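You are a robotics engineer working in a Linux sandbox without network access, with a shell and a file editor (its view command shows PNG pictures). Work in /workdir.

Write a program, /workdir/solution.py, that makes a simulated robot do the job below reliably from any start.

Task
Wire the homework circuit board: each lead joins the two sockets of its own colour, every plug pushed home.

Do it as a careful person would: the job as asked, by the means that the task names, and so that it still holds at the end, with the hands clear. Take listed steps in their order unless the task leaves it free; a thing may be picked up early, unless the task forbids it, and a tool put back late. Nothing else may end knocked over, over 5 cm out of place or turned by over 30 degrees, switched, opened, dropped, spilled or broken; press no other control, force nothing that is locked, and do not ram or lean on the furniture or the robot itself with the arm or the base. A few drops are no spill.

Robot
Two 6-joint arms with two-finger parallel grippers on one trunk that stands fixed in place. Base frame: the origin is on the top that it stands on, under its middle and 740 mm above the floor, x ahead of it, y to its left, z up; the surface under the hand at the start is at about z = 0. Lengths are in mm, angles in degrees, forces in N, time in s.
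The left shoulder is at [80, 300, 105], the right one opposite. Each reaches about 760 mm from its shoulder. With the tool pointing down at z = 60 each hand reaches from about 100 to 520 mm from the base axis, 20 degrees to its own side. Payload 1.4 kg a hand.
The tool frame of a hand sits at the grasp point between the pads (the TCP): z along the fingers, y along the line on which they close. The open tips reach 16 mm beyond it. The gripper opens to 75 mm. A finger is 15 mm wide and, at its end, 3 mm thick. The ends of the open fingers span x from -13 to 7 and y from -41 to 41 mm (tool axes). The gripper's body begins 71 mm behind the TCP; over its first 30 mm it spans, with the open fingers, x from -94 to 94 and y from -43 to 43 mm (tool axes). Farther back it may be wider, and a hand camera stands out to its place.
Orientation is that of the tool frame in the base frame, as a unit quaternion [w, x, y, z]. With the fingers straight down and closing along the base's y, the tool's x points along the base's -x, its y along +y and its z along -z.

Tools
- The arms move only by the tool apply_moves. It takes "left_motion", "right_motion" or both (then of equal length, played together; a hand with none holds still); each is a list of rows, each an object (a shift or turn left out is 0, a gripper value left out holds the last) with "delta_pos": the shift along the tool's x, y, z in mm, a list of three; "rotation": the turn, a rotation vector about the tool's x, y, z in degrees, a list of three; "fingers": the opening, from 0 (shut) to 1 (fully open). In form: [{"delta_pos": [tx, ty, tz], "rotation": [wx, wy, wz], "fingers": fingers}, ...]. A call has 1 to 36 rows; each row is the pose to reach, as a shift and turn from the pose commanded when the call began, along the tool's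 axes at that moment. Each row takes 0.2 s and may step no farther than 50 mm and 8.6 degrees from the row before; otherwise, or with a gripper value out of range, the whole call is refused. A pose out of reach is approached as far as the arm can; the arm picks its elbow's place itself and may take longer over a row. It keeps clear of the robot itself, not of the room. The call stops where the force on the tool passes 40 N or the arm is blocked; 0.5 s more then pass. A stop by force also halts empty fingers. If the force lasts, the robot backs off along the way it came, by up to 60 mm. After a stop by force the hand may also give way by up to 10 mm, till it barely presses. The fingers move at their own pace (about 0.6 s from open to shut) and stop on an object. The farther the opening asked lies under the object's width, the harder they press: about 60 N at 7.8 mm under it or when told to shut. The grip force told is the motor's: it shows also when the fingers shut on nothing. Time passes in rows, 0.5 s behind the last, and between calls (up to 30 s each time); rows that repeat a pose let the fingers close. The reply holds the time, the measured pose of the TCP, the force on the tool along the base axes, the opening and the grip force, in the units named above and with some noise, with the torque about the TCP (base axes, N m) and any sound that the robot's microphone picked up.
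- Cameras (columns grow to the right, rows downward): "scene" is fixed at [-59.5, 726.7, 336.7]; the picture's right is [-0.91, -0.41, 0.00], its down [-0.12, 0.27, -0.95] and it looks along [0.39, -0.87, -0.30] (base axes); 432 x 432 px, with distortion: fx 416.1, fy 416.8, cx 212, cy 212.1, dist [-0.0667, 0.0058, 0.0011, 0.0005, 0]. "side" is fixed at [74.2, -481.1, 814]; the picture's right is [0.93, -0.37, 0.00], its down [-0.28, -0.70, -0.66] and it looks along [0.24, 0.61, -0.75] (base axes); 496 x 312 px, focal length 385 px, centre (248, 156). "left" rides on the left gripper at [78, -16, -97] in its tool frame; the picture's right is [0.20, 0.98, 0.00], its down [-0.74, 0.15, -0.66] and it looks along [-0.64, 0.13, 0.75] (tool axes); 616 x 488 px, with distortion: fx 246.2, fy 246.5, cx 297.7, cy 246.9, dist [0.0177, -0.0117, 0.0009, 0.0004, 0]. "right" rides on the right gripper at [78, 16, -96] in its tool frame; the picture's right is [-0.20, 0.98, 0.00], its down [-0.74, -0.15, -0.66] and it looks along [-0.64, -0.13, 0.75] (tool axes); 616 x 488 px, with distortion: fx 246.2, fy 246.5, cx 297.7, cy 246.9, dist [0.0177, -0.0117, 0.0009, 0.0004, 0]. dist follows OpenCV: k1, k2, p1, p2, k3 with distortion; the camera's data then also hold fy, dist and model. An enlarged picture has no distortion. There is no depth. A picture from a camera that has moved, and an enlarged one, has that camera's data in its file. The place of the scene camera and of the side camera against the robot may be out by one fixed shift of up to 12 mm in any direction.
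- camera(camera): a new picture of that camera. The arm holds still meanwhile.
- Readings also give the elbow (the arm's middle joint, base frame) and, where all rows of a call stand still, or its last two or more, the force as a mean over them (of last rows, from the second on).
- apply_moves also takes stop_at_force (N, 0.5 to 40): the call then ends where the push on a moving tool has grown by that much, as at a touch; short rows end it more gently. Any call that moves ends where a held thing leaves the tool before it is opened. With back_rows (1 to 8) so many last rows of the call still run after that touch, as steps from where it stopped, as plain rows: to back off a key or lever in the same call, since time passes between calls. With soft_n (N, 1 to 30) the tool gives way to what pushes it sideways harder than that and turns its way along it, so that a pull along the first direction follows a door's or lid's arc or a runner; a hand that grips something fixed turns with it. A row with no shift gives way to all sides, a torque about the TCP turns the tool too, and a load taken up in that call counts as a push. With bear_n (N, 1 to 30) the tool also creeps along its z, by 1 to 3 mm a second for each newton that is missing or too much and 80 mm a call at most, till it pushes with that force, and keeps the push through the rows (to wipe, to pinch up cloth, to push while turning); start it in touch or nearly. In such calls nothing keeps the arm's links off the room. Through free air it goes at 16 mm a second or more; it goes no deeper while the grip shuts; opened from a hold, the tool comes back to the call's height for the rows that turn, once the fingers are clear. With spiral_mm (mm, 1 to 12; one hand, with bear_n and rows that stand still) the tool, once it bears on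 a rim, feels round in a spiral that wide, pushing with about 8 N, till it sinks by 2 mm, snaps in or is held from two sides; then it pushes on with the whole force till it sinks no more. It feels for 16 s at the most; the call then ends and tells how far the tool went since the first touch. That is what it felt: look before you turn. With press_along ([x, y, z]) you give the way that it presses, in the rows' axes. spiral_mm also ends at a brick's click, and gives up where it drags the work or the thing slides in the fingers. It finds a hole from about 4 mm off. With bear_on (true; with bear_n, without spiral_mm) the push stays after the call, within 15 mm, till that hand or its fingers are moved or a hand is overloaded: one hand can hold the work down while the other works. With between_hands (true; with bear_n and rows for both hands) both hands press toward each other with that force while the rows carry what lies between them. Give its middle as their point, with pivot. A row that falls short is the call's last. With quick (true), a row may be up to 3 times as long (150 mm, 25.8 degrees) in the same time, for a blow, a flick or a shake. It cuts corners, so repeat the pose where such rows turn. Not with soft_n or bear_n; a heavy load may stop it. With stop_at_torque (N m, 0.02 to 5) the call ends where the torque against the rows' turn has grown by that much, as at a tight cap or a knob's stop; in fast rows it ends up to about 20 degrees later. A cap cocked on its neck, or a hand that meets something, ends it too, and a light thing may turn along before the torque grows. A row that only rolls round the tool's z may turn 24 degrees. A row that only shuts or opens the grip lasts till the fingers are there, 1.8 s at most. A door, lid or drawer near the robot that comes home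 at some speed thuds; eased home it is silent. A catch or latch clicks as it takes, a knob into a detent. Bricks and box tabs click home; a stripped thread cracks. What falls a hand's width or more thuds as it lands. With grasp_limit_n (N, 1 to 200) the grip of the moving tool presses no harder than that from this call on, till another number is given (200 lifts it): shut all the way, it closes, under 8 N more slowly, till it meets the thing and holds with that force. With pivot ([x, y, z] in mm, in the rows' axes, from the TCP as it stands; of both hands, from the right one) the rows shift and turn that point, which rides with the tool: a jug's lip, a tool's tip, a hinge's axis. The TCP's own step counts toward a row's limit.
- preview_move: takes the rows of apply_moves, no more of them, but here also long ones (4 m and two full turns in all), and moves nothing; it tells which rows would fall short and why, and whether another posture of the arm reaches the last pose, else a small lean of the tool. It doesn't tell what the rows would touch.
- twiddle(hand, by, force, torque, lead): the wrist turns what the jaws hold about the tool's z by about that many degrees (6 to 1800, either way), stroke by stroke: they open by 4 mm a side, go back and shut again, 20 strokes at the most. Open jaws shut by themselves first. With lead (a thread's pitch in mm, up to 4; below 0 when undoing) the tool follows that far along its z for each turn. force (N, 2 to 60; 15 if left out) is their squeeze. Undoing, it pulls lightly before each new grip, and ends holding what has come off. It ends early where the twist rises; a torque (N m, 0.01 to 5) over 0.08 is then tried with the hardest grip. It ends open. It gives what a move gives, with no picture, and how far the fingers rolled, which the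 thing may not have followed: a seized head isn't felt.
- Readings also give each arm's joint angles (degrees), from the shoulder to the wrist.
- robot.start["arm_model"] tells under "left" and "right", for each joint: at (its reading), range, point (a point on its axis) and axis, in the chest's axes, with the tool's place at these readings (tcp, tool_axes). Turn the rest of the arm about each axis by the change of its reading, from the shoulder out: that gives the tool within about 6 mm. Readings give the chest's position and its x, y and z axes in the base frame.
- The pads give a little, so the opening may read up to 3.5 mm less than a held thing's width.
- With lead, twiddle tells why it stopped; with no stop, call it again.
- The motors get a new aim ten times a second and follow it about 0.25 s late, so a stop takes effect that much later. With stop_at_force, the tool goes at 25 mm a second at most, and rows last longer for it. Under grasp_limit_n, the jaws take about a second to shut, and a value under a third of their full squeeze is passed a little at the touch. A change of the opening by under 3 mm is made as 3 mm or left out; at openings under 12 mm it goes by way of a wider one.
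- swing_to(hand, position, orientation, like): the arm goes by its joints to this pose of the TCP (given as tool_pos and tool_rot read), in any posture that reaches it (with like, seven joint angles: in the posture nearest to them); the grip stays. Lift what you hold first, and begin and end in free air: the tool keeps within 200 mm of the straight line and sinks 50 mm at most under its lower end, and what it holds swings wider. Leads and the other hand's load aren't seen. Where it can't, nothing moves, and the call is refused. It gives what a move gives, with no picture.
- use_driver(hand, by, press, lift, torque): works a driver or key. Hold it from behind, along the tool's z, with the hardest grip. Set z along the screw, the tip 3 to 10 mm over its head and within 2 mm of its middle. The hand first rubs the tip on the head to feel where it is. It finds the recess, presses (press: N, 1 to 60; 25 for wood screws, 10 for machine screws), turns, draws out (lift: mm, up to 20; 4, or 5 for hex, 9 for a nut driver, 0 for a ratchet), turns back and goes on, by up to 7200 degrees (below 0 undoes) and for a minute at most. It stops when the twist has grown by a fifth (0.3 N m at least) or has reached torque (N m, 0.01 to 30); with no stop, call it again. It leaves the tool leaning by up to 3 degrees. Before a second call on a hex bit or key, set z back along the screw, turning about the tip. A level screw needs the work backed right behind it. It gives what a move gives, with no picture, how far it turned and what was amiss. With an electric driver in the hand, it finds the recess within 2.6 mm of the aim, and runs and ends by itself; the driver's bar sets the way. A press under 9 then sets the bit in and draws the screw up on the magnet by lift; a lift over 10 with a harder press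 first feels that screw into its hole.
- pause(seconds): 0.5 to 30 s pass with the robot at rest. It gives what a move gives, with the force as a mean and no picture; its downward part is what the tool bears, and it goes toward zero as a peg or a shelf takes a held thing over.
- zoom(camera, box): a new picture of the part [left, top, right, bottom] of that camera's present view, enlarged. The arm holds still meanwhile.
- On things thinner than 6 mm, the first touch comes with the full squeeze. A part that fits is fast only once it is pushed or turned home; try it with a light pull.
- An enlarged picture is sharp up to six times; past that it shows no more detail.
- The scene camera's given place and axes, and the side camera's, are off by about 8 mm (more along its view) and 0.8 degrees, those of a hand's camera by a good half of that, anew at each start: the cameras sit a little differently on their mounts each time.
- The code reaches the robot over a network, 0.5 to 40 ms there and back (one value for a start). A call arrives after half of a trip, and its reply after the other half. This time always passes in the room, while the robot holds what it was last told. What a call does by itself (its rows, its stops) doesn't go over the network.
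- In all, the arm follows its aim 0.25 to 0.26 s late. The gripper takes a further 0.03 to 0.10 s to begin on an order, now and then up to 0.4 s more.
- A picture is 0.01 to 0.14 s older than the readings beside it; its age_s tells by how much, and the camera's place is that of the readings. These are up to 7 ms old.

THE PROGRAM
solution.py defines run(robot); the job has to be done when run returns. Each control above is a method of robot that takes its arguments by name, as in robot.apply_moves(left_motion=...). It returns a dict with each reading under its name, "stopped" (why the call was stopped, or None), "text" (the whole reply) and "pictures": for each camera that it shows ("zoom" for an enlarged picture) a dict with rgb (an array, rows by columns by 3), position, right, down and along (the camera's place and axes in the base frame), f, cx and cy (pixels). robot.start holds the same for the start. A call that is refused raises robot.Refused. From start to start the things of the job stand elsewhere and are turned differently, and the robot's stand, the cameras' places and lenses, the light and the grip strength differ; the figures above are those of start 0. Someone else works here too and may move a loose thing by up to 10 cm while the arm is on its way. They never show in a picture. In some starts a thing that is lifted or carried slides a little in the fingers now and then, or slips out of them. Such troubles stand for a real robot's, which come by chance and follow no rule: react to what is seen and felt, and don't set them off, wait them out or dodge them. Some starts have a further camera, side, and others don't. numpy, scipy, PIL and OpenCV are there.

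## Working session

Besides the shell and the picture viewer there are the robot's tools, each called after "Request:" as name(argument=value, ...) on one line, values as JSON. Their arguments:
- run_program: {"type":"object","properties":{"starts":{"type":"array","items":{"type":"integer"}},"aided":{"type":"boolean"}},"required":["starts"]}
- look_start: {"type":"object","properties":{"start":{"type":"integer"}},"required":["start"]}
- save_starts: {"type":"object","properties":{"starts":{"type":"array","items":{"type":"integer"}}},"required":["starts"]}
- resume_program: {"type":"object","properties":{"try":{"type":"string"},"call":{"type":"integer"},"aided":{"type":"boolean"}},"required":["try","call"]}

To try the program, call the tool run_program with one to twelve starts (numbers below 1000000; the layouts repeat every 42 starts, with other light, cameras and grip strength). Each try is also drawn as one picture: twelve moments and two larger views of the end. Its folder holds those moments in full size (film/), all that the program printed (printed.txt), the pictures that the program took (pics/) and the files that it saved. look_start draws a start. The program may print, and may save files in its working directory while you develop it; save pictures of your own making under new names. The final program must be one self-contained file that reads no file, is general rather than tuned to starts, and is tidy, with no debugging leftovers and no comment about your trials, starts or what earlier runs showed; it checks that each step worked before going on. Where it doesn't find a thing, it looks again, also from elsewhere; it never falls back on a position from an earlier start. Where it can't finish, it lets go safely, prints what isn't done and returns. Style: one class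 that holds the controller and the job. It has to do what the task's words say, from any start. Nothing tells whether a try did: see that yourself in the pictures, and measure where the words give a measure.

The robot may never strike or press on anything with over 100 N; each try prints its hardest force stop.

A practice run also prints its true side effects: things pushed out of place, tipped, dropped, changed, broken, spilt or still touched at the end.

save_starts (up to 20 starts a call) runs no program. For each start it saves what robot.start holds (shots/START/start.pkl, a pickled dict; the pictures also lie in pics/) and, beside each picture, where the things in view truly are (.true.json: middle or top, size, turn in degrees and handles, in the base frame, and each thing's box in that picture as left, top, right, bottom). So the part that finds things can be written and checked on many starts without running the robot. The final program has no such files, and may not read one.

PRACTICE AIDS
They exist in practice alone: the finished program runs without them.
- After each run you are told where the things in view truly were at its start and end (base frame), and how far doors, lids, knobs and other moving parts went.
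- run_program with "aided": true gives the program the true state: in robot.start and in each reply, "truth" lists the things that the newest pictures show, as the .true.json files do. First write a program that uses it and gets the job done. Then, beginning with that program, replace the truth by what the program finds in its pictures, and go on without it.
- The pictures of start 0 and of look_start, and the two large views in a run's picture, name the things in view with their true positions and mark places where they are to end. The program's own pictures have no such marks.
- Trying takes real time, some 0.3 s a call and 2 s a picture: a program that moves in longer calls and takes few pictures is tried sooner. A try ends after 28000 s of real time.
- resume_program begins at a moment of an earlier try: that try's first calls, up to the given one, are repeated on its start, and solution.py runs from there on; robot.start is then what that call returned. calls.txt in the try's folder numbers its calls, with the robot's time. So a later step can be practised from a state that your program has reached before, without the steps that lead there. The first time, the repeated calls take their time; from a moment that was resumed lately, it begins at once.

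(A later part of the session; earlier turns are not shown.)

```bash
cd /workdir; mkdir -p tools viz; cat > tools/summ.py <<'E'
import json,glob,sys,pickle,os
for s in range(42):
    if not os.path.exists(f'shots/{s}'): continue
    th={}
    fs=glob.glob(f'shots/{s}/pics/*.true.json')
    d=pickle.load(open(f'shots/{s}/start.pkl','rb'))
    for f in fs:
        for t in json.load(open(f))['things']:
            th[(t['name'],tuple(t['centre']))]=t
    print('==',s,list(d['pictures']), d['left_tool_pos'],d['right_tool_pos'], d['chest position'])
    for k,t in sorted(th.items()):
        if 'lead' in k[0]: continue
        print('   ',t['name'],t['centre'],t.get('size'),t.get('yaw'))
E
python3 tools/summ.py
```

```text
== 0 ['scene', 'right', 'left', 'side'] [398.7, 297.0, 113.7] [397.8, -296.1, 125.4] [-0.0, 0.1, 104.9]
    black banana plug [346.0, 212.0, 6.0] [12.0, 12.0, 52.0] -3.0
    black banana plug [386.0, 210.0, 6.0] [12.0, 12.0, 52.0] -3.0
    blue banana plug [271.0, 212.0, 6.0] [12.0, 12.0, 52.0] 0.0
    blue banana plug [312.0, 212.0, 6.0] [12.0, 12.0, 52.0] 0.0
    homework circuit board [520.0, 115.0, 62.0] [340.0, 100.0, 124.0] -82.0
    yellow banana plug [201.0, 231.0, 6.0] [12.0, 12.0, 52.0] -1.0
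    yellow banana plug [242.0, 230.0, 6.0] [12.0, 12.0, 52.0] -1.0
    yellow fish t-shirt [476.0, 628.0, 32.0] None None
== 1 ['scene', 'right', 'left', 'side'] [396.9, 296.9, 117.5] [397.5, -296.8, 124.2] [0.0, 0.0, 104.9]
    black banana plug [291.0, 211.0, 6.0] [12.0, 12.0, 52.0] -22.0
    black banana plug [328.0, 195.0, 6.0] [12.0, 12.0, 52.0] -22.0
    blue banana plug [264.0, 296.0, 6.0] [12.0, 12.0, 52.0] -3.0
    blue banana plug [305.0, 294.0, 6.0] [12.0, 12.0, 52.0] -2.0
    homework circuit board [466.0, 117.0, 62.0] [340.0, 100.0, 124.0] -107.0
    red banana plug [216.0, -208.0, 6.0] [12.0, 12.0, 52.0] 90.0
    red banana plug [216.0, -168.0, 6.0] [12.0, 12.0, 52.0] 90.0
    yellow banana plug [165.0, 278.0, 6.0] [12.0, 12.0, 52.0] 7.0
    yellow banana plug [206.0, 283.0, 6.0] [12.0, 12.0, 52.0] 7.0
    yellow fish t-shirt [426.0, 628.0, 32.0] None None
== 2 ['scene', 'right', 'left', 'side'] [395.0, 296.9, 114.2] [397.4, -297.0, 120.7] [0.1, -0.0, 105.0]
    black banana plug [303.0, 273.0, 6.0] [12.0, 12.0, 52.0] -15.0
    black banana plug [342.0, 262.0, 6.0] [12.0, 12.0, 52.0] -15.0
    blue banana plug [221.0, 212.0, 6.0] [12.0, 12.0, 52.0] 0.0
    blue banana plug [263.0, 212.0, 6.0] [12.0, 12.0, 52.0] 0.0
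    homework circuit board [448.0, 159.0, 62.0] [340.0, 100.0, 124.0] -84.0
    notions tray [200.0, -190.0, -200.0] [130.0, 260.0, 9.0] 0.0
    red banana plug [139.0, -207.0, 6.0] [12.0, 12.0, 52.0] 66.0
    red banana plug [155.0, -170.0, 6.0] [12.0, 12.0, 52.0] 66.0
    yellow banana plug [153.0, 212.0, 6.0] [12.0, 12.0, 52.0] 0.0
    yellow banana plug [193.0, 212.0, 6.0] [12.0, 12.0, 52.0] 0.0
    yellow fish t-shirt [426.0, 628.0, 32.0] None None
== 3 ['scene', 'right', 'left', 'side'] [398.1, 296.3, 117.6] [398.2, -297.3, 125.0] [0.1, 0.0, 104.9]
    black banana plug [331.0, 158.0, 6.0] [12.0, 12.0, 52.0] 4.0
    black banana plug [372.0, 161.0, 6.0] [12.0, 12.0, 52.0] 4.0
    blue banana plug [290.0, 248.0, 6.0] [12.0, 12.0, 52.0] -19.0
    blue banana plug [327.0, 235.0, 6.0] [12.0, 12.0, 52.0] -19.0
    homework circuit board [476.0, 68.0, 62.0] [340.0, 100.0, 124.0] -96.0
    red banana plug [264.0, -263.0, 6.0] [12.0, 12.0, 52.0] 84.0
    red banana plug [269.0, -223.0, 6.0] [12.0, 12.0, 52.0] 84.0
    yellow banana plug [201.0, 182.0, 6.0] [12.0, 12.0, 52.0] 2.0
    yellow banana plug [243.0, 184.0, 6.0] [12.0, 12.0, 52.0] 2.0
    yellow fish t-shirt [476.0, 578.0, 32.0] None None
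== 4 ['scene', 'right', 'left', 'side'] [395.9, 296.9, 126.9] [398.8, -296.7, 127.7] [-0.0, 0.0, 105.1]
    black banana plug [295.0, 201.0, 6.0] [12.0, 12.0, 52.0] -13.0
    black banana plug [334.0, 191.0, 6.0] [12.0, 12.0, 52.0] -13.0
    blue banana plug [214.0, 204.0, 6.0] [12.0, 12.0, 52.0] 4.0
    blue banana plug [255.0, 207.0, 6.0] [12.0, 12.0, 52.0] 4.0
    homework circuit board [446.0, 170.0, 62.0] [340.0, 100.0, 124.0] -79.0
    red banana plug [174.0, -197.0, 6.0] [12.0, 12.0, 52.0] 74.0
    red banana plug [185.0, -158.0, 6.0] [12.0, 12.0, 52.0] 74.0
    yellow banana plug [159.0, 274.0, 6.0] [12.0, 12.0, 52.0] 18.0
    yellow banana plug [198.0, 286.0, 6.0] [12.0, 12.0, 52.0] 18.0
    yellow fish t-shirt [426.0, 628.0, 32.0] None None
== 5 ['scene', 'right', 'left', 'side'] [396.5, 297.1, 121.4] [399.4, -297.1, 126.7] [-0.1, 0.1, 105.1]
    black banana plug [291.0, 177.0, 6.0] [12.0, 12.0, 52.0] 14.0
    black banana plug [332.0, 187.0, 6.0] [12.0, 12.0, 52.0] 14.0
    blue banana plug [255.0, 295.0, 6.0] [12.0, 12.0, 52.0] -16.0
    blue banana plug [294.0, 283.0, 6.0] [12.0, 12.0, 52.0] -16.0
    homework circuit board [449.0, 154.0, 62.0] [340.0, 100.0, 124.0] -90.0
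    red banana plug [145.0, -180.0, 6.0] [12.0, 12.0, 52.0] 86.0
    red banana plug [148.0, -140.0, 6.0] [12.0, 12.0, 52.0] 86.0
    yellow banana plug [153.0, 212.0, 6.0] [12.0, 12.0, 52.0] 0.0
    yellow banana plug [195.0, 212.0, 6.0] [12.0, 12.0, 52.0] 0.0
    yellow fish t-shirt [426.0, 628.0, 32.0] None None
== 6 ['scene', 'right', 'left', 'side'] [394.0, 296.7, 114.3] [397.6, -296.9, 120.8] [-0.0, -0.2, 105.0]
    black banana plug [295.0, 175.0, 6.0] [12.0, 12.0, 52.0] 4.0
    black banana plug [336.0, 178.0, 6.0] [12.0, 12.0, 52.0] 4.0
    blue banana plug [221.0, 162.0, 6.0] [12.0, 12.0, 52.0] 0.0
    blue banana plug [261.0, 162.0, 6.0] [12.0, 12.0, 52.0] 0.0
    homework circuit board [438.0, 116.0, 62.0] [340.0, 100.0, 124.0] -98.0
    red banana plug [202.0, -223.0, 6.0] [12.0, 12.0, 52.0] 100.0
    red banana plug [209.0, -263.0, 6.0] [12.0, 12.0, 52.0] 101.0
    yellow banana plug [147.0, 191.0, 6.0] [12.0, 12.0, 52.0] 4.0
    yellow banana plug [187.0, 193.0, 6.0] [12.0, 12.0, 52.0] 3.0
    yellow fish t-shirt [426.0, 578.0, 32.0] None None
== 7 ['scene', 'right', 'left', 'side'] [395.5, 297.1, 113.3] [397.4, -297.0, 119.8] [-0.1, 0.1, 104.9]
    black banana plug [303.0, 236.0, 6.0] [12.0, 12.0, 52.0] -14.0
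    black banana plug [342.0, 226.0, 6.0] [12.0, 12.0, 52.0] -13.0
    blue banana plug [223.0, 212.0, 6.0] [12.0, 12.0, 52.0] 0.0
    blue banana plug [264.0, 212.0, 6.0] [12.0, 12.0, 52.0] 2.0
    homework circuit board [458.0, 98.0, 62.0] [340.0, 100.0, 124.0] -97.0
    yellow banana plug [153.0, 212.0, 6.0] [12.0, 12.0, 52.0] 0.0
    yellow banana plug [195.0, 212.0, 6.0] [12.0, 12.0, 52.0] 0.0
    yellow fish t-shirt [426.0, 628.0, 32.0] None None
== 8 ['scene', 'right', 'left', 'side'] [395.9, 296.7, 113.4] [397.7, -296.4, 120.0] [0.2, 0.0, 104.9]
    black banana plug [302.0, 181.0, 6.0] [12.0, 12.0, 52.0] -2.0
    black banana plug [343.0, 179.0, 6.0] [12.0, 12.0, 52.0] -1.0
    blue banana plug [253.0, 286.0, 6.0] [12.0, 12.0, 52.0] 12.0
    blue banana plug [292.0, 294.0, 6.0] [12.0, 12.0, 52.0] 12.0
    homework circuit board [438.0, 159.0, 62.0] [340.0, 100.0, 124.0] -86.0
    red banana plug [205.0, -142.0, 6.0] [12.0, 12.0, 52.0] 78.0
    yellow banana plug [152.0, 230.0, 6.0] [12.0, 12.0, 52.0] -3.0
    yellow banana plug [192.0, 227.0, 6.0] [12.0, 12.0, 52.0] -3.0
    yellow fish t-shirt [426.0, 628.0, 32.0] None None
== 9 ['scene', 'right', 'left', 'side'] [398.4, 296.9, 114.7] [397.1, -297.0, 120.3] [-0.1, 0.2, 105.0]
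    black banana plug [336.0, 267.0, 6.0] [12.0, 12.0, 52.0] -16.0
    black banana plug [375.0, 256.0, 6.0] [12.0, 12.0, 52.0] -16.0
    blue banana plug [270.0, 193.0, 6.0] [12.0, 12.0, 52.0] 4.0
    blue banana plug [301.0, 206.0, 6.0] [12.0, 12.0, 52.0] 3.0
    homework circuit board [461.0, 110.0, 62.0] [340.0, 100.0, 124.0] -90.0
    yellow banana plug [203.0, 291.0, 6.0] [12.0, 12.0, 52.0] -10.0
    yellow banana plug [244.0, 283.0, 6.0] [12.0, 12.0, 52.0] -11.0
    yellow fish t-shirt [476.0, 628.0, 32.0] None None
== 10 ['scene', 'right', 'left', 'side'] [396.3, 297.2, 113.5] [397.0, -297.0, 120.5] [0.1, -0.0, 105.0]
    black banana plug [240.0, 167.0, 6.0] [12.0, 12.0, 52.0] 0.0
    black banana plug [281.0, 166.0, 6.0] [12.0, 12.0, 52.0] 0.0
    blue banana plug [171.0, 162.0, 6.0] [12.0, 12.0, 52.0] 0.0
    blue banana plug [213.0, 162.0, 6.0] [12.0, 12.0, 52.0] 0.0
    homework circuit board [383.0, 44.0, 62.0] [340.0, 100.0, 124.0] -82.0
    red banana plug [174.0, -148.0, 6.0] [12.0, 12.0, 52.0] 94.0
    red banana plug [176.0, -189.0, 6.0] [12.0, 12.0, 52.0] 94.0
    yellow banana plug [100.0, 181.0, 6.0] [12.0, 12.0, 52.0] 6.0
    yellow banana plug [140.0, 186.0, 6.0] [12.0, 12.0, 52.0] 6.0
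    yellow fish t-shirt [376.0, 578.0, 32.0] None None
== 11 ['scene', 'right', 'left', 'side'] [397.7, 297.0, 102.3] [397.5, -296.9, 121.1] [-0.0, -0.3, 105.1]
    black banana plug [346.0, 153.0, 6.0] [12.0, 12.0, 52.0] 4.0
    black banana plug [387.0, 156.0, 6.0] [12.0, 12.0, 52.0] 4.0
    blue banana plug [269.0, 156.0, 6.0] [12.0, 12.0, 52.0] -1.0
    blue banana plug [309.0, 155.0, 6.0] [12.0, 12.0, 52.0] -1.0
    homework circuit board [517.0, 69.0, 62.0] [340.0, 100.0, 124.0] -90.0
    red banana plug [194.0, -210.0, 6.0] [12.0, 12.0, 52.0] 114.0
    red banana plug [210.0, -247.0, 6.0] [12.0, 12.0, 52.0] 114.0
    yellow banana plug [214.0, 238.0, 6.0] [12.0, 12.0, 52.0] 2.0
    yellow banana plug [255.0, 239.0, 6.0] [12.0, 12.0, 52.0] 1.0
    yellow fish t-shirt [476.0, 578.0, 32.0] None None
== 12 ['scene', 'right', 'left', 'side'] [397.0, 296.6, 112.4] [398.2, -297.0, 118.7] [0.0, -0.1, 105.1]
    black banana plug [288.0, 247.0, 6.0] [12.0, 12.0, 52.0] 0.0
    black banana plug [330.0, 247.0, 6.0] [12.0, 12.0, 52.0] 0.0
    blue banana plug [212.0, 285.0, 6.0] [12.0, 12.0, 52.0] 3.0
    blue banana plug [252.0, 287.0, 6.0] [12.0, 12.0, 52.0] 3.0
    homework circuit board [453.0, 160.0, 62.0] [340.0, 100.0, 124.0] -80.0
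    red banana plug [178.0, -194.0, 6.0] [12.0, 12.0, 52.0] 77.0
    red banana plug [187.0, -155.0, 6.0] [12.0, 12.0, 52.0] 77.0
    yellow banana plug [149.0, 212.0, 6.0] [12.0, 12.0, 52.0] -5.0
    yellow banana plug [188.0, 208.0, 6.0] [12.0, 12.0, 52.0] -6.0
    yellow fish t-shirt [426.0, 628.0, 32.0] None None
== 13 ['scene', 'right', 'left', 'side'] [396.5, 297.2, 113.8] [397.2, -296.7, 120.8] [-0.1, -0.0, 105.1]
    black banana plug [304.0, 266.0, 6.0] [12.0, 12.0, 52.0] -5.0
    black banana plug [345.0, 262.0, 6.0] [12.0, 12.0, 52.0] -4.0
    blue banana plug [221.0, 295.0, 6.0] [12.0, 12.0, 52.0] -17.0
    blue banana plug [260.0, 283.0, 6.0] [12.0, 12.0, 52.0] -17.0
    homework circuit board [470.0, 130.0, 62.0] [340.0, 100.0, 124.0] -74.0
    red banana plug [157.0, -185.0, 6.0] [12.0, 12.0, 52.0] 61.0
    red banana plug [176.0, -150.0, 6.0] [12.0, 12.0, 52.0] 61.0
    yellow banana plug [151.0, 210.0, 6.0] [12.0, 12.0, 52.0] -1.0
    yellow banana plug [185.0, 213.0, 6.0] [12.0, 12.0, 52.0] 0.0
    yellow fish t-shirt [426.0, 628.0, 32.0] None None
== 14 ['scene', 'right', 'left', 'side'] [306.1, 297.2, 118.6] [396.5, -297.3, 121.2] [0.0, -0.0, 105.1]
    black banana plug [294.0, 247.0, 6.0] [12.0, 12.0, 52.0] 7.0
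    black banana plug [336.0, 252.0, 6.0] [12.0, 12.0, 52.0] 7.0
    blue banana plug [221.0, 227.0, 6.0] [12.0, 12.0, 52.0] 0.0
    blue banana plug [262.0, 226.0, 6.0] [12.0, 12.0, 52.0] 0.0
    homework circuit board [452.0, 140.0, 62.0] [340.0, 100.0, 124.0] -78.0
    red banana plug [220.0, -96.0, 6.0] [12.0, 12.0, 52.0] 113.0
    red banana plug [236.0, -133.0, 6.0] [12.0, 12.0, 52.0] 113.0
    yellow banana plug [148.0, 242.0, 6.0] [12.0, 12.0, 52.0] 5.0
    yellow banana plug [188.0, 245.0, 6.0] [12.0, 12.0, 52.0] 5.0
    yellow fish t-shirt [426.0, 628.0, 32.0] None None
== 15 ['scene', 'right', 'left', 'side'] [397.5, 296.4, 107.1] [397.9, -296.5, 119.7] [-0.0, 0.0, 105.2]
    black banana plug [349.0, 232.0, 6.0] [12.0, 12.0, 52.0] -3.0
    black banana plug [391.0, 230.0, 6.0] [12.0, 12.0, 52.0] -3.0
    blue banana plug [256.0, 282.0, 6.0] [12.0, 12.0, 52.0] -20.0
    blue banana plug [294.0, 269.0, 6.0] [12.0, 12.0, 52.0] -19.0
    homework circuit board [492.0, 161.0, 62.0] [340.0, 100.0, 124.0] -94.0
    red banana plug [220.0, -152.0, 6.0] [12.0, 12.0, 52.0] 106.0
    red banana plug [231.0, -190.0, 6.0] [12.0, 12.0, 52.0] 106.0
    yellow banana plug [205.0, 212.0, 6.0] [12.0, 12.0, 52.0] 0.0
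    yellow banana plug [246.0, 212.0, 6.0] [12.0, 12.0, 52.0] 0.0
    yellow fish t-shirt [476.0, 628.0, 32.0] None None
== 16 ['scene', 'right', 'left', 'side'] [394.6, 296.8, 114.1] [396.9, -296.9, 120.6] [0.1, 0.2, 105.1]
    black banana plug [299.0, 201.0, 6.0] [12.0, 12.0, 52.0] -8.0
    black banana plug [339.0, 195.0, 6.0] [12.0, 12.0, 52.0] -8.0
    blue banana plug [256.0, 294.0, 6.0] [12.0, 12.0, 52.0] -17.0
    blue banana plug [294.0, 282.0, 6.0] [12.0, 12.0, 52.0] -17.0
    homework circuit board [449.0, 92.0, 62.0] [340.0, 100.0, 124.0] -81.0
    red banana plug [153.0, -179.0, 6.0] [12.0, 12.0, 52.0] 109.0
    red banana plug [166.0, -217.0, 6.0] [12.0, 12.0, 52.0] 109.0
    yellow banana plug [153.0, 220.0, 6.0] [12.0, 12.0, 52.0] 0.0
    yellow banana plug [194.0, 219.0, 6.0] [12.0, 12.0, 52.0] 0.0
    yellow fish t-shirt [426.0, 628.0, 32.0] None None
== 17 ['scene', 'right', 'left', 'side'] [397.4, 297.1, 106.2] [397.0, -297.4, 120.8] [-0.1, 0.2, 104.9]
    black banana plug [288.0, 282.0, 6.0] [12.0, 12.0, 52.0] -14.0
    black banana plug [327.0, 272.0, 6.0] [12.0, 12.0, 52.0] -13.0
    blue banana plug [218.0, 167.0, 7.0] [12.0, 12.0, 52.0] 8.0
    blue banana plug [276.0, 130.0, 6.0] [12.0, 12.0, 52.0] 5.0
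    homework circuit board [449.0, 105.0, 62.0] [340.0, 100.0, 124.0] -77.0
    red banana plug [143.0, -180.0, 6.0] [12.0, 12.0, 52.0] 88.0
    red banana plug [145.0, -139.0, 6.0] [12.0, 12.0, 52.0] 88.0
    yellow banana plug [160.0, 258.0, 6.0] [12.0, 12.0, 52.0] 38.0
    yellow banana plug [191.0, 283.0, 6.0] [12.0, 12.0, 52.0] 38.0
    yellow fish t-shirt [426.0, 628.0, 32.0] None None
== 18 ['scene', 'right', 'left', 'side'] [398.2, 296.9, 113.3] [398.0, -296.9, 120.0] [0.0, -0.1, 105.0]
    black banana plug [290.0, 212.0, 6.0] [12.0, 12.0, 52.0] 0.0
    black banana plug [331.0, 212.0, 6.0] [12.0, 12.0, 52.0] 0.0
    blue banana plug [221.0, 212.0, 6.0] [12.0, 12.0, 52.0] 0.0
    blue banana plug [262.0, 212.0, 6.0] [12.0, 12.0, 52.0] 0.0
    homework circuit board [460.0, 151.0, 62.0] [340.0, 100.0, 124.0] -75.0
    red banana plug [144.0, -192.0, 6.0] [12.0, 12.0, 52.0] 68.0
    red banana plug [159.0, -154.0, 6.0] [12.0, 12.0, 52.0] 68.0
    yellow banana plug [148.0, 229.0, 6.0] [12.0, 12.0, 52.0] -7.0
    yellow banana plug [188.0, 224.0, 6.0] [12.0, 12.0, 52.0] -7.0
    yellow fish t-shirt [426.0, 628.0, 32.0] None None
== 19 ['scene', 'right', 'left', 'side'] [398.4, 296.9, 113.3] [397.2, -296.8, 120.8] [0.0, 0.1, 104.9]
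    black banana plug [291.0, 225.0, 6.0] [12.0, 12.0, 52.0] 1.0
    black banana plug [332.0, 226.0, 6.0] [12.0, 12.0, 52.0] 2.0
    blue banana plug [221.0, 212.0, 6.0] [12.0, 12.0, 52.0] 0.0
    blue banana plug [261.0, 212.0, 6.0] [12.0, 12.0, 52.0] 0.0
    homework circuit board [460.0, 158.0, 62.0] [340.0, 100.0, 124.0] -79.0
    red banana plug [199.0, -180.0, 6.0] [12.0, 12.0, 52.0] 98.0
    red banana plug [204.0, -219.0, 6.0] [12.0, 12.0, 52.0] 98.0
    yellow banana plug [153.0, 212.0, 6.0] [12.0, 12.0, 52.0] 0.0
    yellow banana plug [193.0, 212.0, 6.0] [12.0, 12.0, 52.0] 0.0
    yellow fish t-shirt [426.0, 628.0, 32.0] None None
== 20 ['scene', 'right', 'left', 'side'] [395.9, 297.2, 113.6] [396.9, -296.9, 120.5] [-0.0, 0.1, 105.1]
    black banana plug [352.0, 144.0, 6.0] [12.0, 12.0, 52.0] -9.0
    black banana plug [391.0, 138.0, 6.0] [12.0, 12.0, 52.0] -8.0
    blue banana plug [271.0, 162.0, 6.0] [12.0, 12.0, 52.0] 0.0
    blue banana plug [313.0, 162.0, 6.0] [12.0, 12.0, 52.0] 0.0
    homework circuit board [516.0, 82.0, 62.0] [340.0, 100.0, 124.0] -86.0
    red banana plug [272.0, -88.0, 6.0] [12.0, 12.0, 52.0] 104.0
    red banana plug [282.0, -128.0, 6.0] [12.0, 12.0, 52.0] 104.0
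    yellow banana plug [201.0, 182.0, 6.0] [12.0, 12.0, 52.0] 0.0
    yellow banana plug [243.0, 181.0, 6.0] [12.0, 12.0, 52.0] 0.0
    yellow fish t-shirt [476.0, 578.0, 32.0] None None
== 21 ['scene', 'right', 'left', 'side'] [398.8, 297.3, 114.5] [398.0, -296.8, 118.4] [-0.1, -0.1, 105.1]
    black banana plug [296.0, 231.0, 6.0] [12.0, 12.0, 52.0] -7.0
    black banana plug [336.0, 226.0, 6.0] [12.0, 12.0, 52.0] -7.0
    blue banana plug [221.0, 162.0, 6.0] [12.0, 12.0, 52.0] 0.0
    blue banana plug [263.0, 162.0, 6.0] [12.0, 12.0, 52.0] 0.0
    homework circuit board [473.0, 65.0, 62.0] [340.0, 100.0, 124.0] -87.0
    red banana plug [221.0, -267.0, 6.0] [12.0, 12.0, 52.0] 89.0
    red banana plug [222.0, -227.0, 6.0] [12.0, 12.0, 52.0] 88.0
    yellow banana plug [153.0, 162.0, 6.0] [12.0, 12.0, 52.0] 0.0
    yellow banana plug [193.0, 162.0, 6.0] [12.0, 12.0, 52.0] 0.0
    yellow fish t-shirt [426.0, 578.0, 32.0] None None
== 22 ['scene', 'right', 'left', 'side'] [396.3, 296.5, 116.7] [397.6, -297.2, 123.8] [0.0, 0.0, 105.0]
    black banana plug [305.0, 238.0, 6.0] [12.0, 12.0, 52.0] 22.0
    black banana plug [342.0, 253.0, 6.0] [12.0, 12.0, 52.0] 22.0
    blue banana plug [223.0, 212.0, 6.0] [12.0, 12.0, 52.0] 0.0
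    blue banana plug [263.0, 212.0, 6.0] [12.0, 12.0, 52.0] 0.0
    homework circuit board [445.0, 163.0, 63.0] [340.0, 100.0, 124.0] -86.0
    red banana plug [161.0, -146.0, 6.0] [12.0, 12.0, 52.0] 93.0
    red banana plug [163.0, -186.0, 6.0] [12.0, 12.0, 52.0] 94.0
    yellow banana plug [150.0, 252.0, 6.0] [12.0, 12.0, 52.0] 10.0
    yellow banana plug [190.0, 259.0, 6.0] [12.0, 12.0, 52.0] 11.0
    yellow fish t-shirt [426.0, 628.0, 32.0] None None
== 23 ['scene', 'right', 'left', 'side'] [397.9, 297.3, 110.2] [398.5, -298.1, 118.4] [0.2, -0.1, 105.0]
    black banana plug [341.0, 85.0, 6.0] [12.0, 12.0, 52.0] 2.0
    black banana plug [382.0, 86.0, 6.0] [12.0, 12.0, 52.0] 2.0
    blue banana plug [271.0, 112.0, 6.0] [12.0, 12.0, 52.0] 0.0
    blue banana plug [311.0, 112.0, 6.0] [12.0, 12.0, 52.0] 0.0
    homework circuit board [461.0, 68.0, 62.0] [340.0, 100.0, 124.0] -89.0
    red banana plug [240.0, -309.0, 6.0] [12.0, 12.0, 52.0] 81.0
    red banana plug [247.0, -269.0, 6.0] [12.0, 12.0, 52.0] 80.0
    yellow banana plug [203.0, 112.0, 6.0] [12.0, 12.0, 52.0] 0.0
    yellow banana plug [243.0, 112.0, 6.0] [12.0, 12.0, 52.0] 0.0
    yellow fish t-shirt [476.0, 528.0, 32.0] None None
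== 24 ['scene', 'right', 'left', 'side'] [397.3, 296.9, 123.8] [397.1, -296.9, 123.8] [0.1, 0.1, 105.0]
    black banana plug [293.0, 223.0, 6.0] [12.0, 12.0, 52.0] -3.0
    black banana plug [333.0, 221.0, 6.0] [12.0, 12.0, 52.0] -3.0
    blue banana plug [221.0, 212.0, 6.0] [12.0, 12.0, 52.0] 0.0
    blue banana plug [263.0, 212.0, 6.0] [12.0, 12.0, 52.0] 0.0
    homework circuit board [416.0, 149.0, 62.0] [340.0, 100.0, 124.0] -91.0
    red banana plug [224.0, -80.0, 6.0] [12.0, 12.0, 52.0] 102.0
    red banana plug [232.0, -120.0, 6.0] [12.0, 12.0, 52.0] 102.0
    yellow banana plug [153.0, 212.0, 6.0] [12.0, 12.0, 52.0] 0.0
    yellow banana plug [193.0, 212.0, 6.0] [12.0, 12.0, 52.0] 0.0
    yellow fish t-shirt [426.0, 628.0, 32.0] None None
== 25 ['scene', 'right', 'left', 'side'] [394.7, 296.6, 114.8] [397.3, -297.5, 120.6] [-0.0, 0.0, 105.1]
    black banana plug [290.0, 162.0, 6.0] [12.0, 12.0, 52.0] 0.0
    black banana plug [331.0, 162.0, 6.0] [12.0, 12.0, 52.0] 0.0
    blue banana plug [221.0, 162.0, 6.0] [12.0, 12.0, 52.0] 0.0
    blue banana plug [262.0, 162.0, 6.0] [12.0, 12.0, 52.0] 0.0
    homework circuit board [458.0, 49.0, 62.0] [340.0, 100.0, 124.0] -107.0
    red banana plug [137.0, -242.0, 6.0] [12.0, 12.0, 52.0] 80.0
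    red banana plug [144.0, -203.0, 6.0] [12.0, 12.0, 52.0] 80.0
    yellow banana plug [153.0, 162.0, 6.0] [12.0, 12.0, 52.0] 0.0
    yellow banana plug [193.0, 162.0, 6.0] [12.0, 12.0, 52.0] 0.0
    yellow fish t-shirt [426.0, 578.0, 32.0] None None
== 26 ['scene', 'right', 'left', 'side'] [396.4, 297.4, 113.7] [397.3, -296.9, 120.8] [-0.2, -0.0, 105.0]
    black banana plug [248.0, 122.0, 6.0] [12.0, 12.0, 52.0] 15.0
    black banana plug [288.0, 132.0, 6.0] [12.0, 12.0, 52.0] 15.0
    blue banana plug [171.0, 112.0, 6.0] [12.0, 12.0, 52.0] 0.0
    blue banana plug [211.0, 112.0, 6.0] [12.0, 12.0, 52.0] 0.0
    homework circuit board [413.0, 41.0, 62.0] [340.0, 100.0, 124.0] -76.0
    notions tray [150.0, -290.0, -200.0] [130.0, 260.0, 9.0] 0.0
    pin tin [150.0, -290.0, -192.0] [68.0, 44.0, 18.0] 4.0
    red banana plug [174.0, -214.0, 6.0] [12.0, 12.0, 52.0] 100.0
    red banana plug [180.0, -254.0, 6.0] [12.0, 12.0, 52.0] 100.0
    yellow banana plug [103.0, 112.0, 6.0] [12.0, 12.0, 52.0] 0.0
    yellow banana plug [143.0, 112.0, 6.0] [12.0, 12.0, 52.0] 0.0
    yellow fish t-shirt [376.0, 528.0, 32.0] None None
== 27 ['scene', 'right', 'left', 'side'] [397.2, 296.6, 114.8] [396.6, -297.0, 121.5] [0.2, -0.0, 105.0]
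    black banana plug [346.0, 272.0, 6.0] [12.0, 12.0, 52.0] -5.0
    black banana plug [386.0, 268.0, 6.0] [12.0, 12.0, 52.0] -4.0
    blue banana plug [267.0, 215.0, 6.0] [12.0, 12.0, 52.0] -1.0
    blue banana plug [309.0, 214.0, 6.0] [12.0, 12.0, 52.0] -1.0
    homework circuit board [467.0, 176.0, 62.0] [340.0, 100.0, 124.0] -92.0
    red banana plug [220.0, -211.0, 6.0] [12.0, 12.0, 52.0] 69.0
    red banana plug [235.0, -174.0, 6.0] [12.0, 12.0, 52.0] 68.0
    yellow banana plug [215.0, 315.0, 6.0] [12.0, 12.0, 52.0] -25.0
    yellow banana plug [251.0, 298.0, 6.0] [12.0, 12.0, 52.0] -25.0
    yellow fish t-shirt [476.0, 628.0, 32.0] None None
== 28 ['scene', 'right', 'left', 'side'] [397.8, 296.6, 112.9] [398.1, -297.2, 119.5] [-0.1, 0.1, 104.9]
    black banana plug [290.0, 197.0, 6.0] [12.0, 12.0, 52.0] -7.0
    black banana plug [332.0, 191.0, 6.0] [12.0, 12.0, 52.0] -6.0
    blue banana plug [259.0, 287.0, 6.0] [12.0, 12.0, 52.0] 12.0
    blue banana plug [298.0, 295.0, 6.0] [12.0, 12.0, 52.0] 12.0
    homework circuit board [467.0, 117.0, 62.0] [340.0, 100.0, 124.0] -93.0
    red banana plug [146.0, -206.0, 6.0] [12.0, 12.0, 52.0] 73.0
    red banana plug [158.0, -167.0, 6.0] [12.0, 12.0, 52.0] 73.0
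    yellow banana plug [153.0, 212.0, 6.0] [12.0, 12.0, 52.0] 0.0
    yellow banana plug [193.0, 212.0, 6.0] [12.0, 12.0, 52.0] 0.0
    yellow fish t-shirt [426.0, 628.0, 32.0] None None
== 29 ['scene', 'right', 'left', 'side'] [396.4, 296.8, 113.5] [397.8, -297.2, 120.3] [-0.1, -0.2, 105.2]
    black banana plug [289.0, 212.0, 6.0] [12.0, 12.0, 52.0] 0.0
    black banana plug [330.0, 212.0, 6.0] [12.0, 12.0, 52.0] 0.0
    blue banana plug [243.0, 295.0, 6.0] [12.0, 12.0, 52.0] -21.0
    blue banana plug [282.0, 280.0, 6.0] [12.0, 12.0, 52.0] -20.0
    homework circuit board [423.0, 100.0, 62.0] [340.0, 100.0, 124.0] -84.0
    red banana plug [181.0, -182.0, 6.0] [12.0, 12.0, 52.0] 75.0
    red banana plug [191.0, -143.0, 6.0] [12.0, 12.0, 52.0] 75.0
    yellow banana plug [152.0, 252.0, 6.0] [12.0, 12.0, 52.0] 1.0
    yellow banana plug [193.0, 252.0, 6.0] [12.0, 12.0, 52.0] 2.0
    yellow fish t-shirt [426.0, 628.0, 32.0] None None
```

```bash
cd /workdir; cat > tools/mont.py <<'E'
import sys,cv2,numpy as np
def mont(files,cols,out,scale=1.0,labels=None):
    ims=[cv2.imread(f) if isinstance(f,str) else f for f in files]
    ims=[cv2.resize(i,None,fx=scale,fy=scale,interpolation=cv2.INTER_AREA if scale<1 else cv2.INTER_CUBIC) for i in ims]
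    h=max(i.shape[0] for i in ims); w=max(i.shape[1] for i in ims)
    rows=(len(ims)+cols-1)//cols
    M=np.zeros((rows*h,cols*w,3),np.uint8)
    for k,i in enumerate(ims):
        r,c=divmod(k,cols); M[r*h:r*h+i.shape[0],c*w:c*w+i.shape[1]]=i
        lab=labels[k] if labels else (files[k] if isinstance(files[k],str) else str(k))
        cv2.putText(M,lab[-34:],(c*w+3,r*h+14),cv2.FONT_HERSHEY_SIMPLEX,0.45,(0,255,255),1)
    cv2.imwrite(out,M)
if __name__=='__main__':
    mont(sys.argv[4:],int(sys.argv[2]),sys.argv[1],float(sys.argv[3]))
E
python3 tools/mont.py viz/a.png 3 1 shots/{0,1,2,3,4,5,6,7,8,9,10,11}/pics/000_side.png; python3 tools/mont.py viz/b.png 4 1 shots/{0,1,2,3,4,5,6,7,8,9,10,11}/pics/000_scene.png
```

```text
(no output)
```

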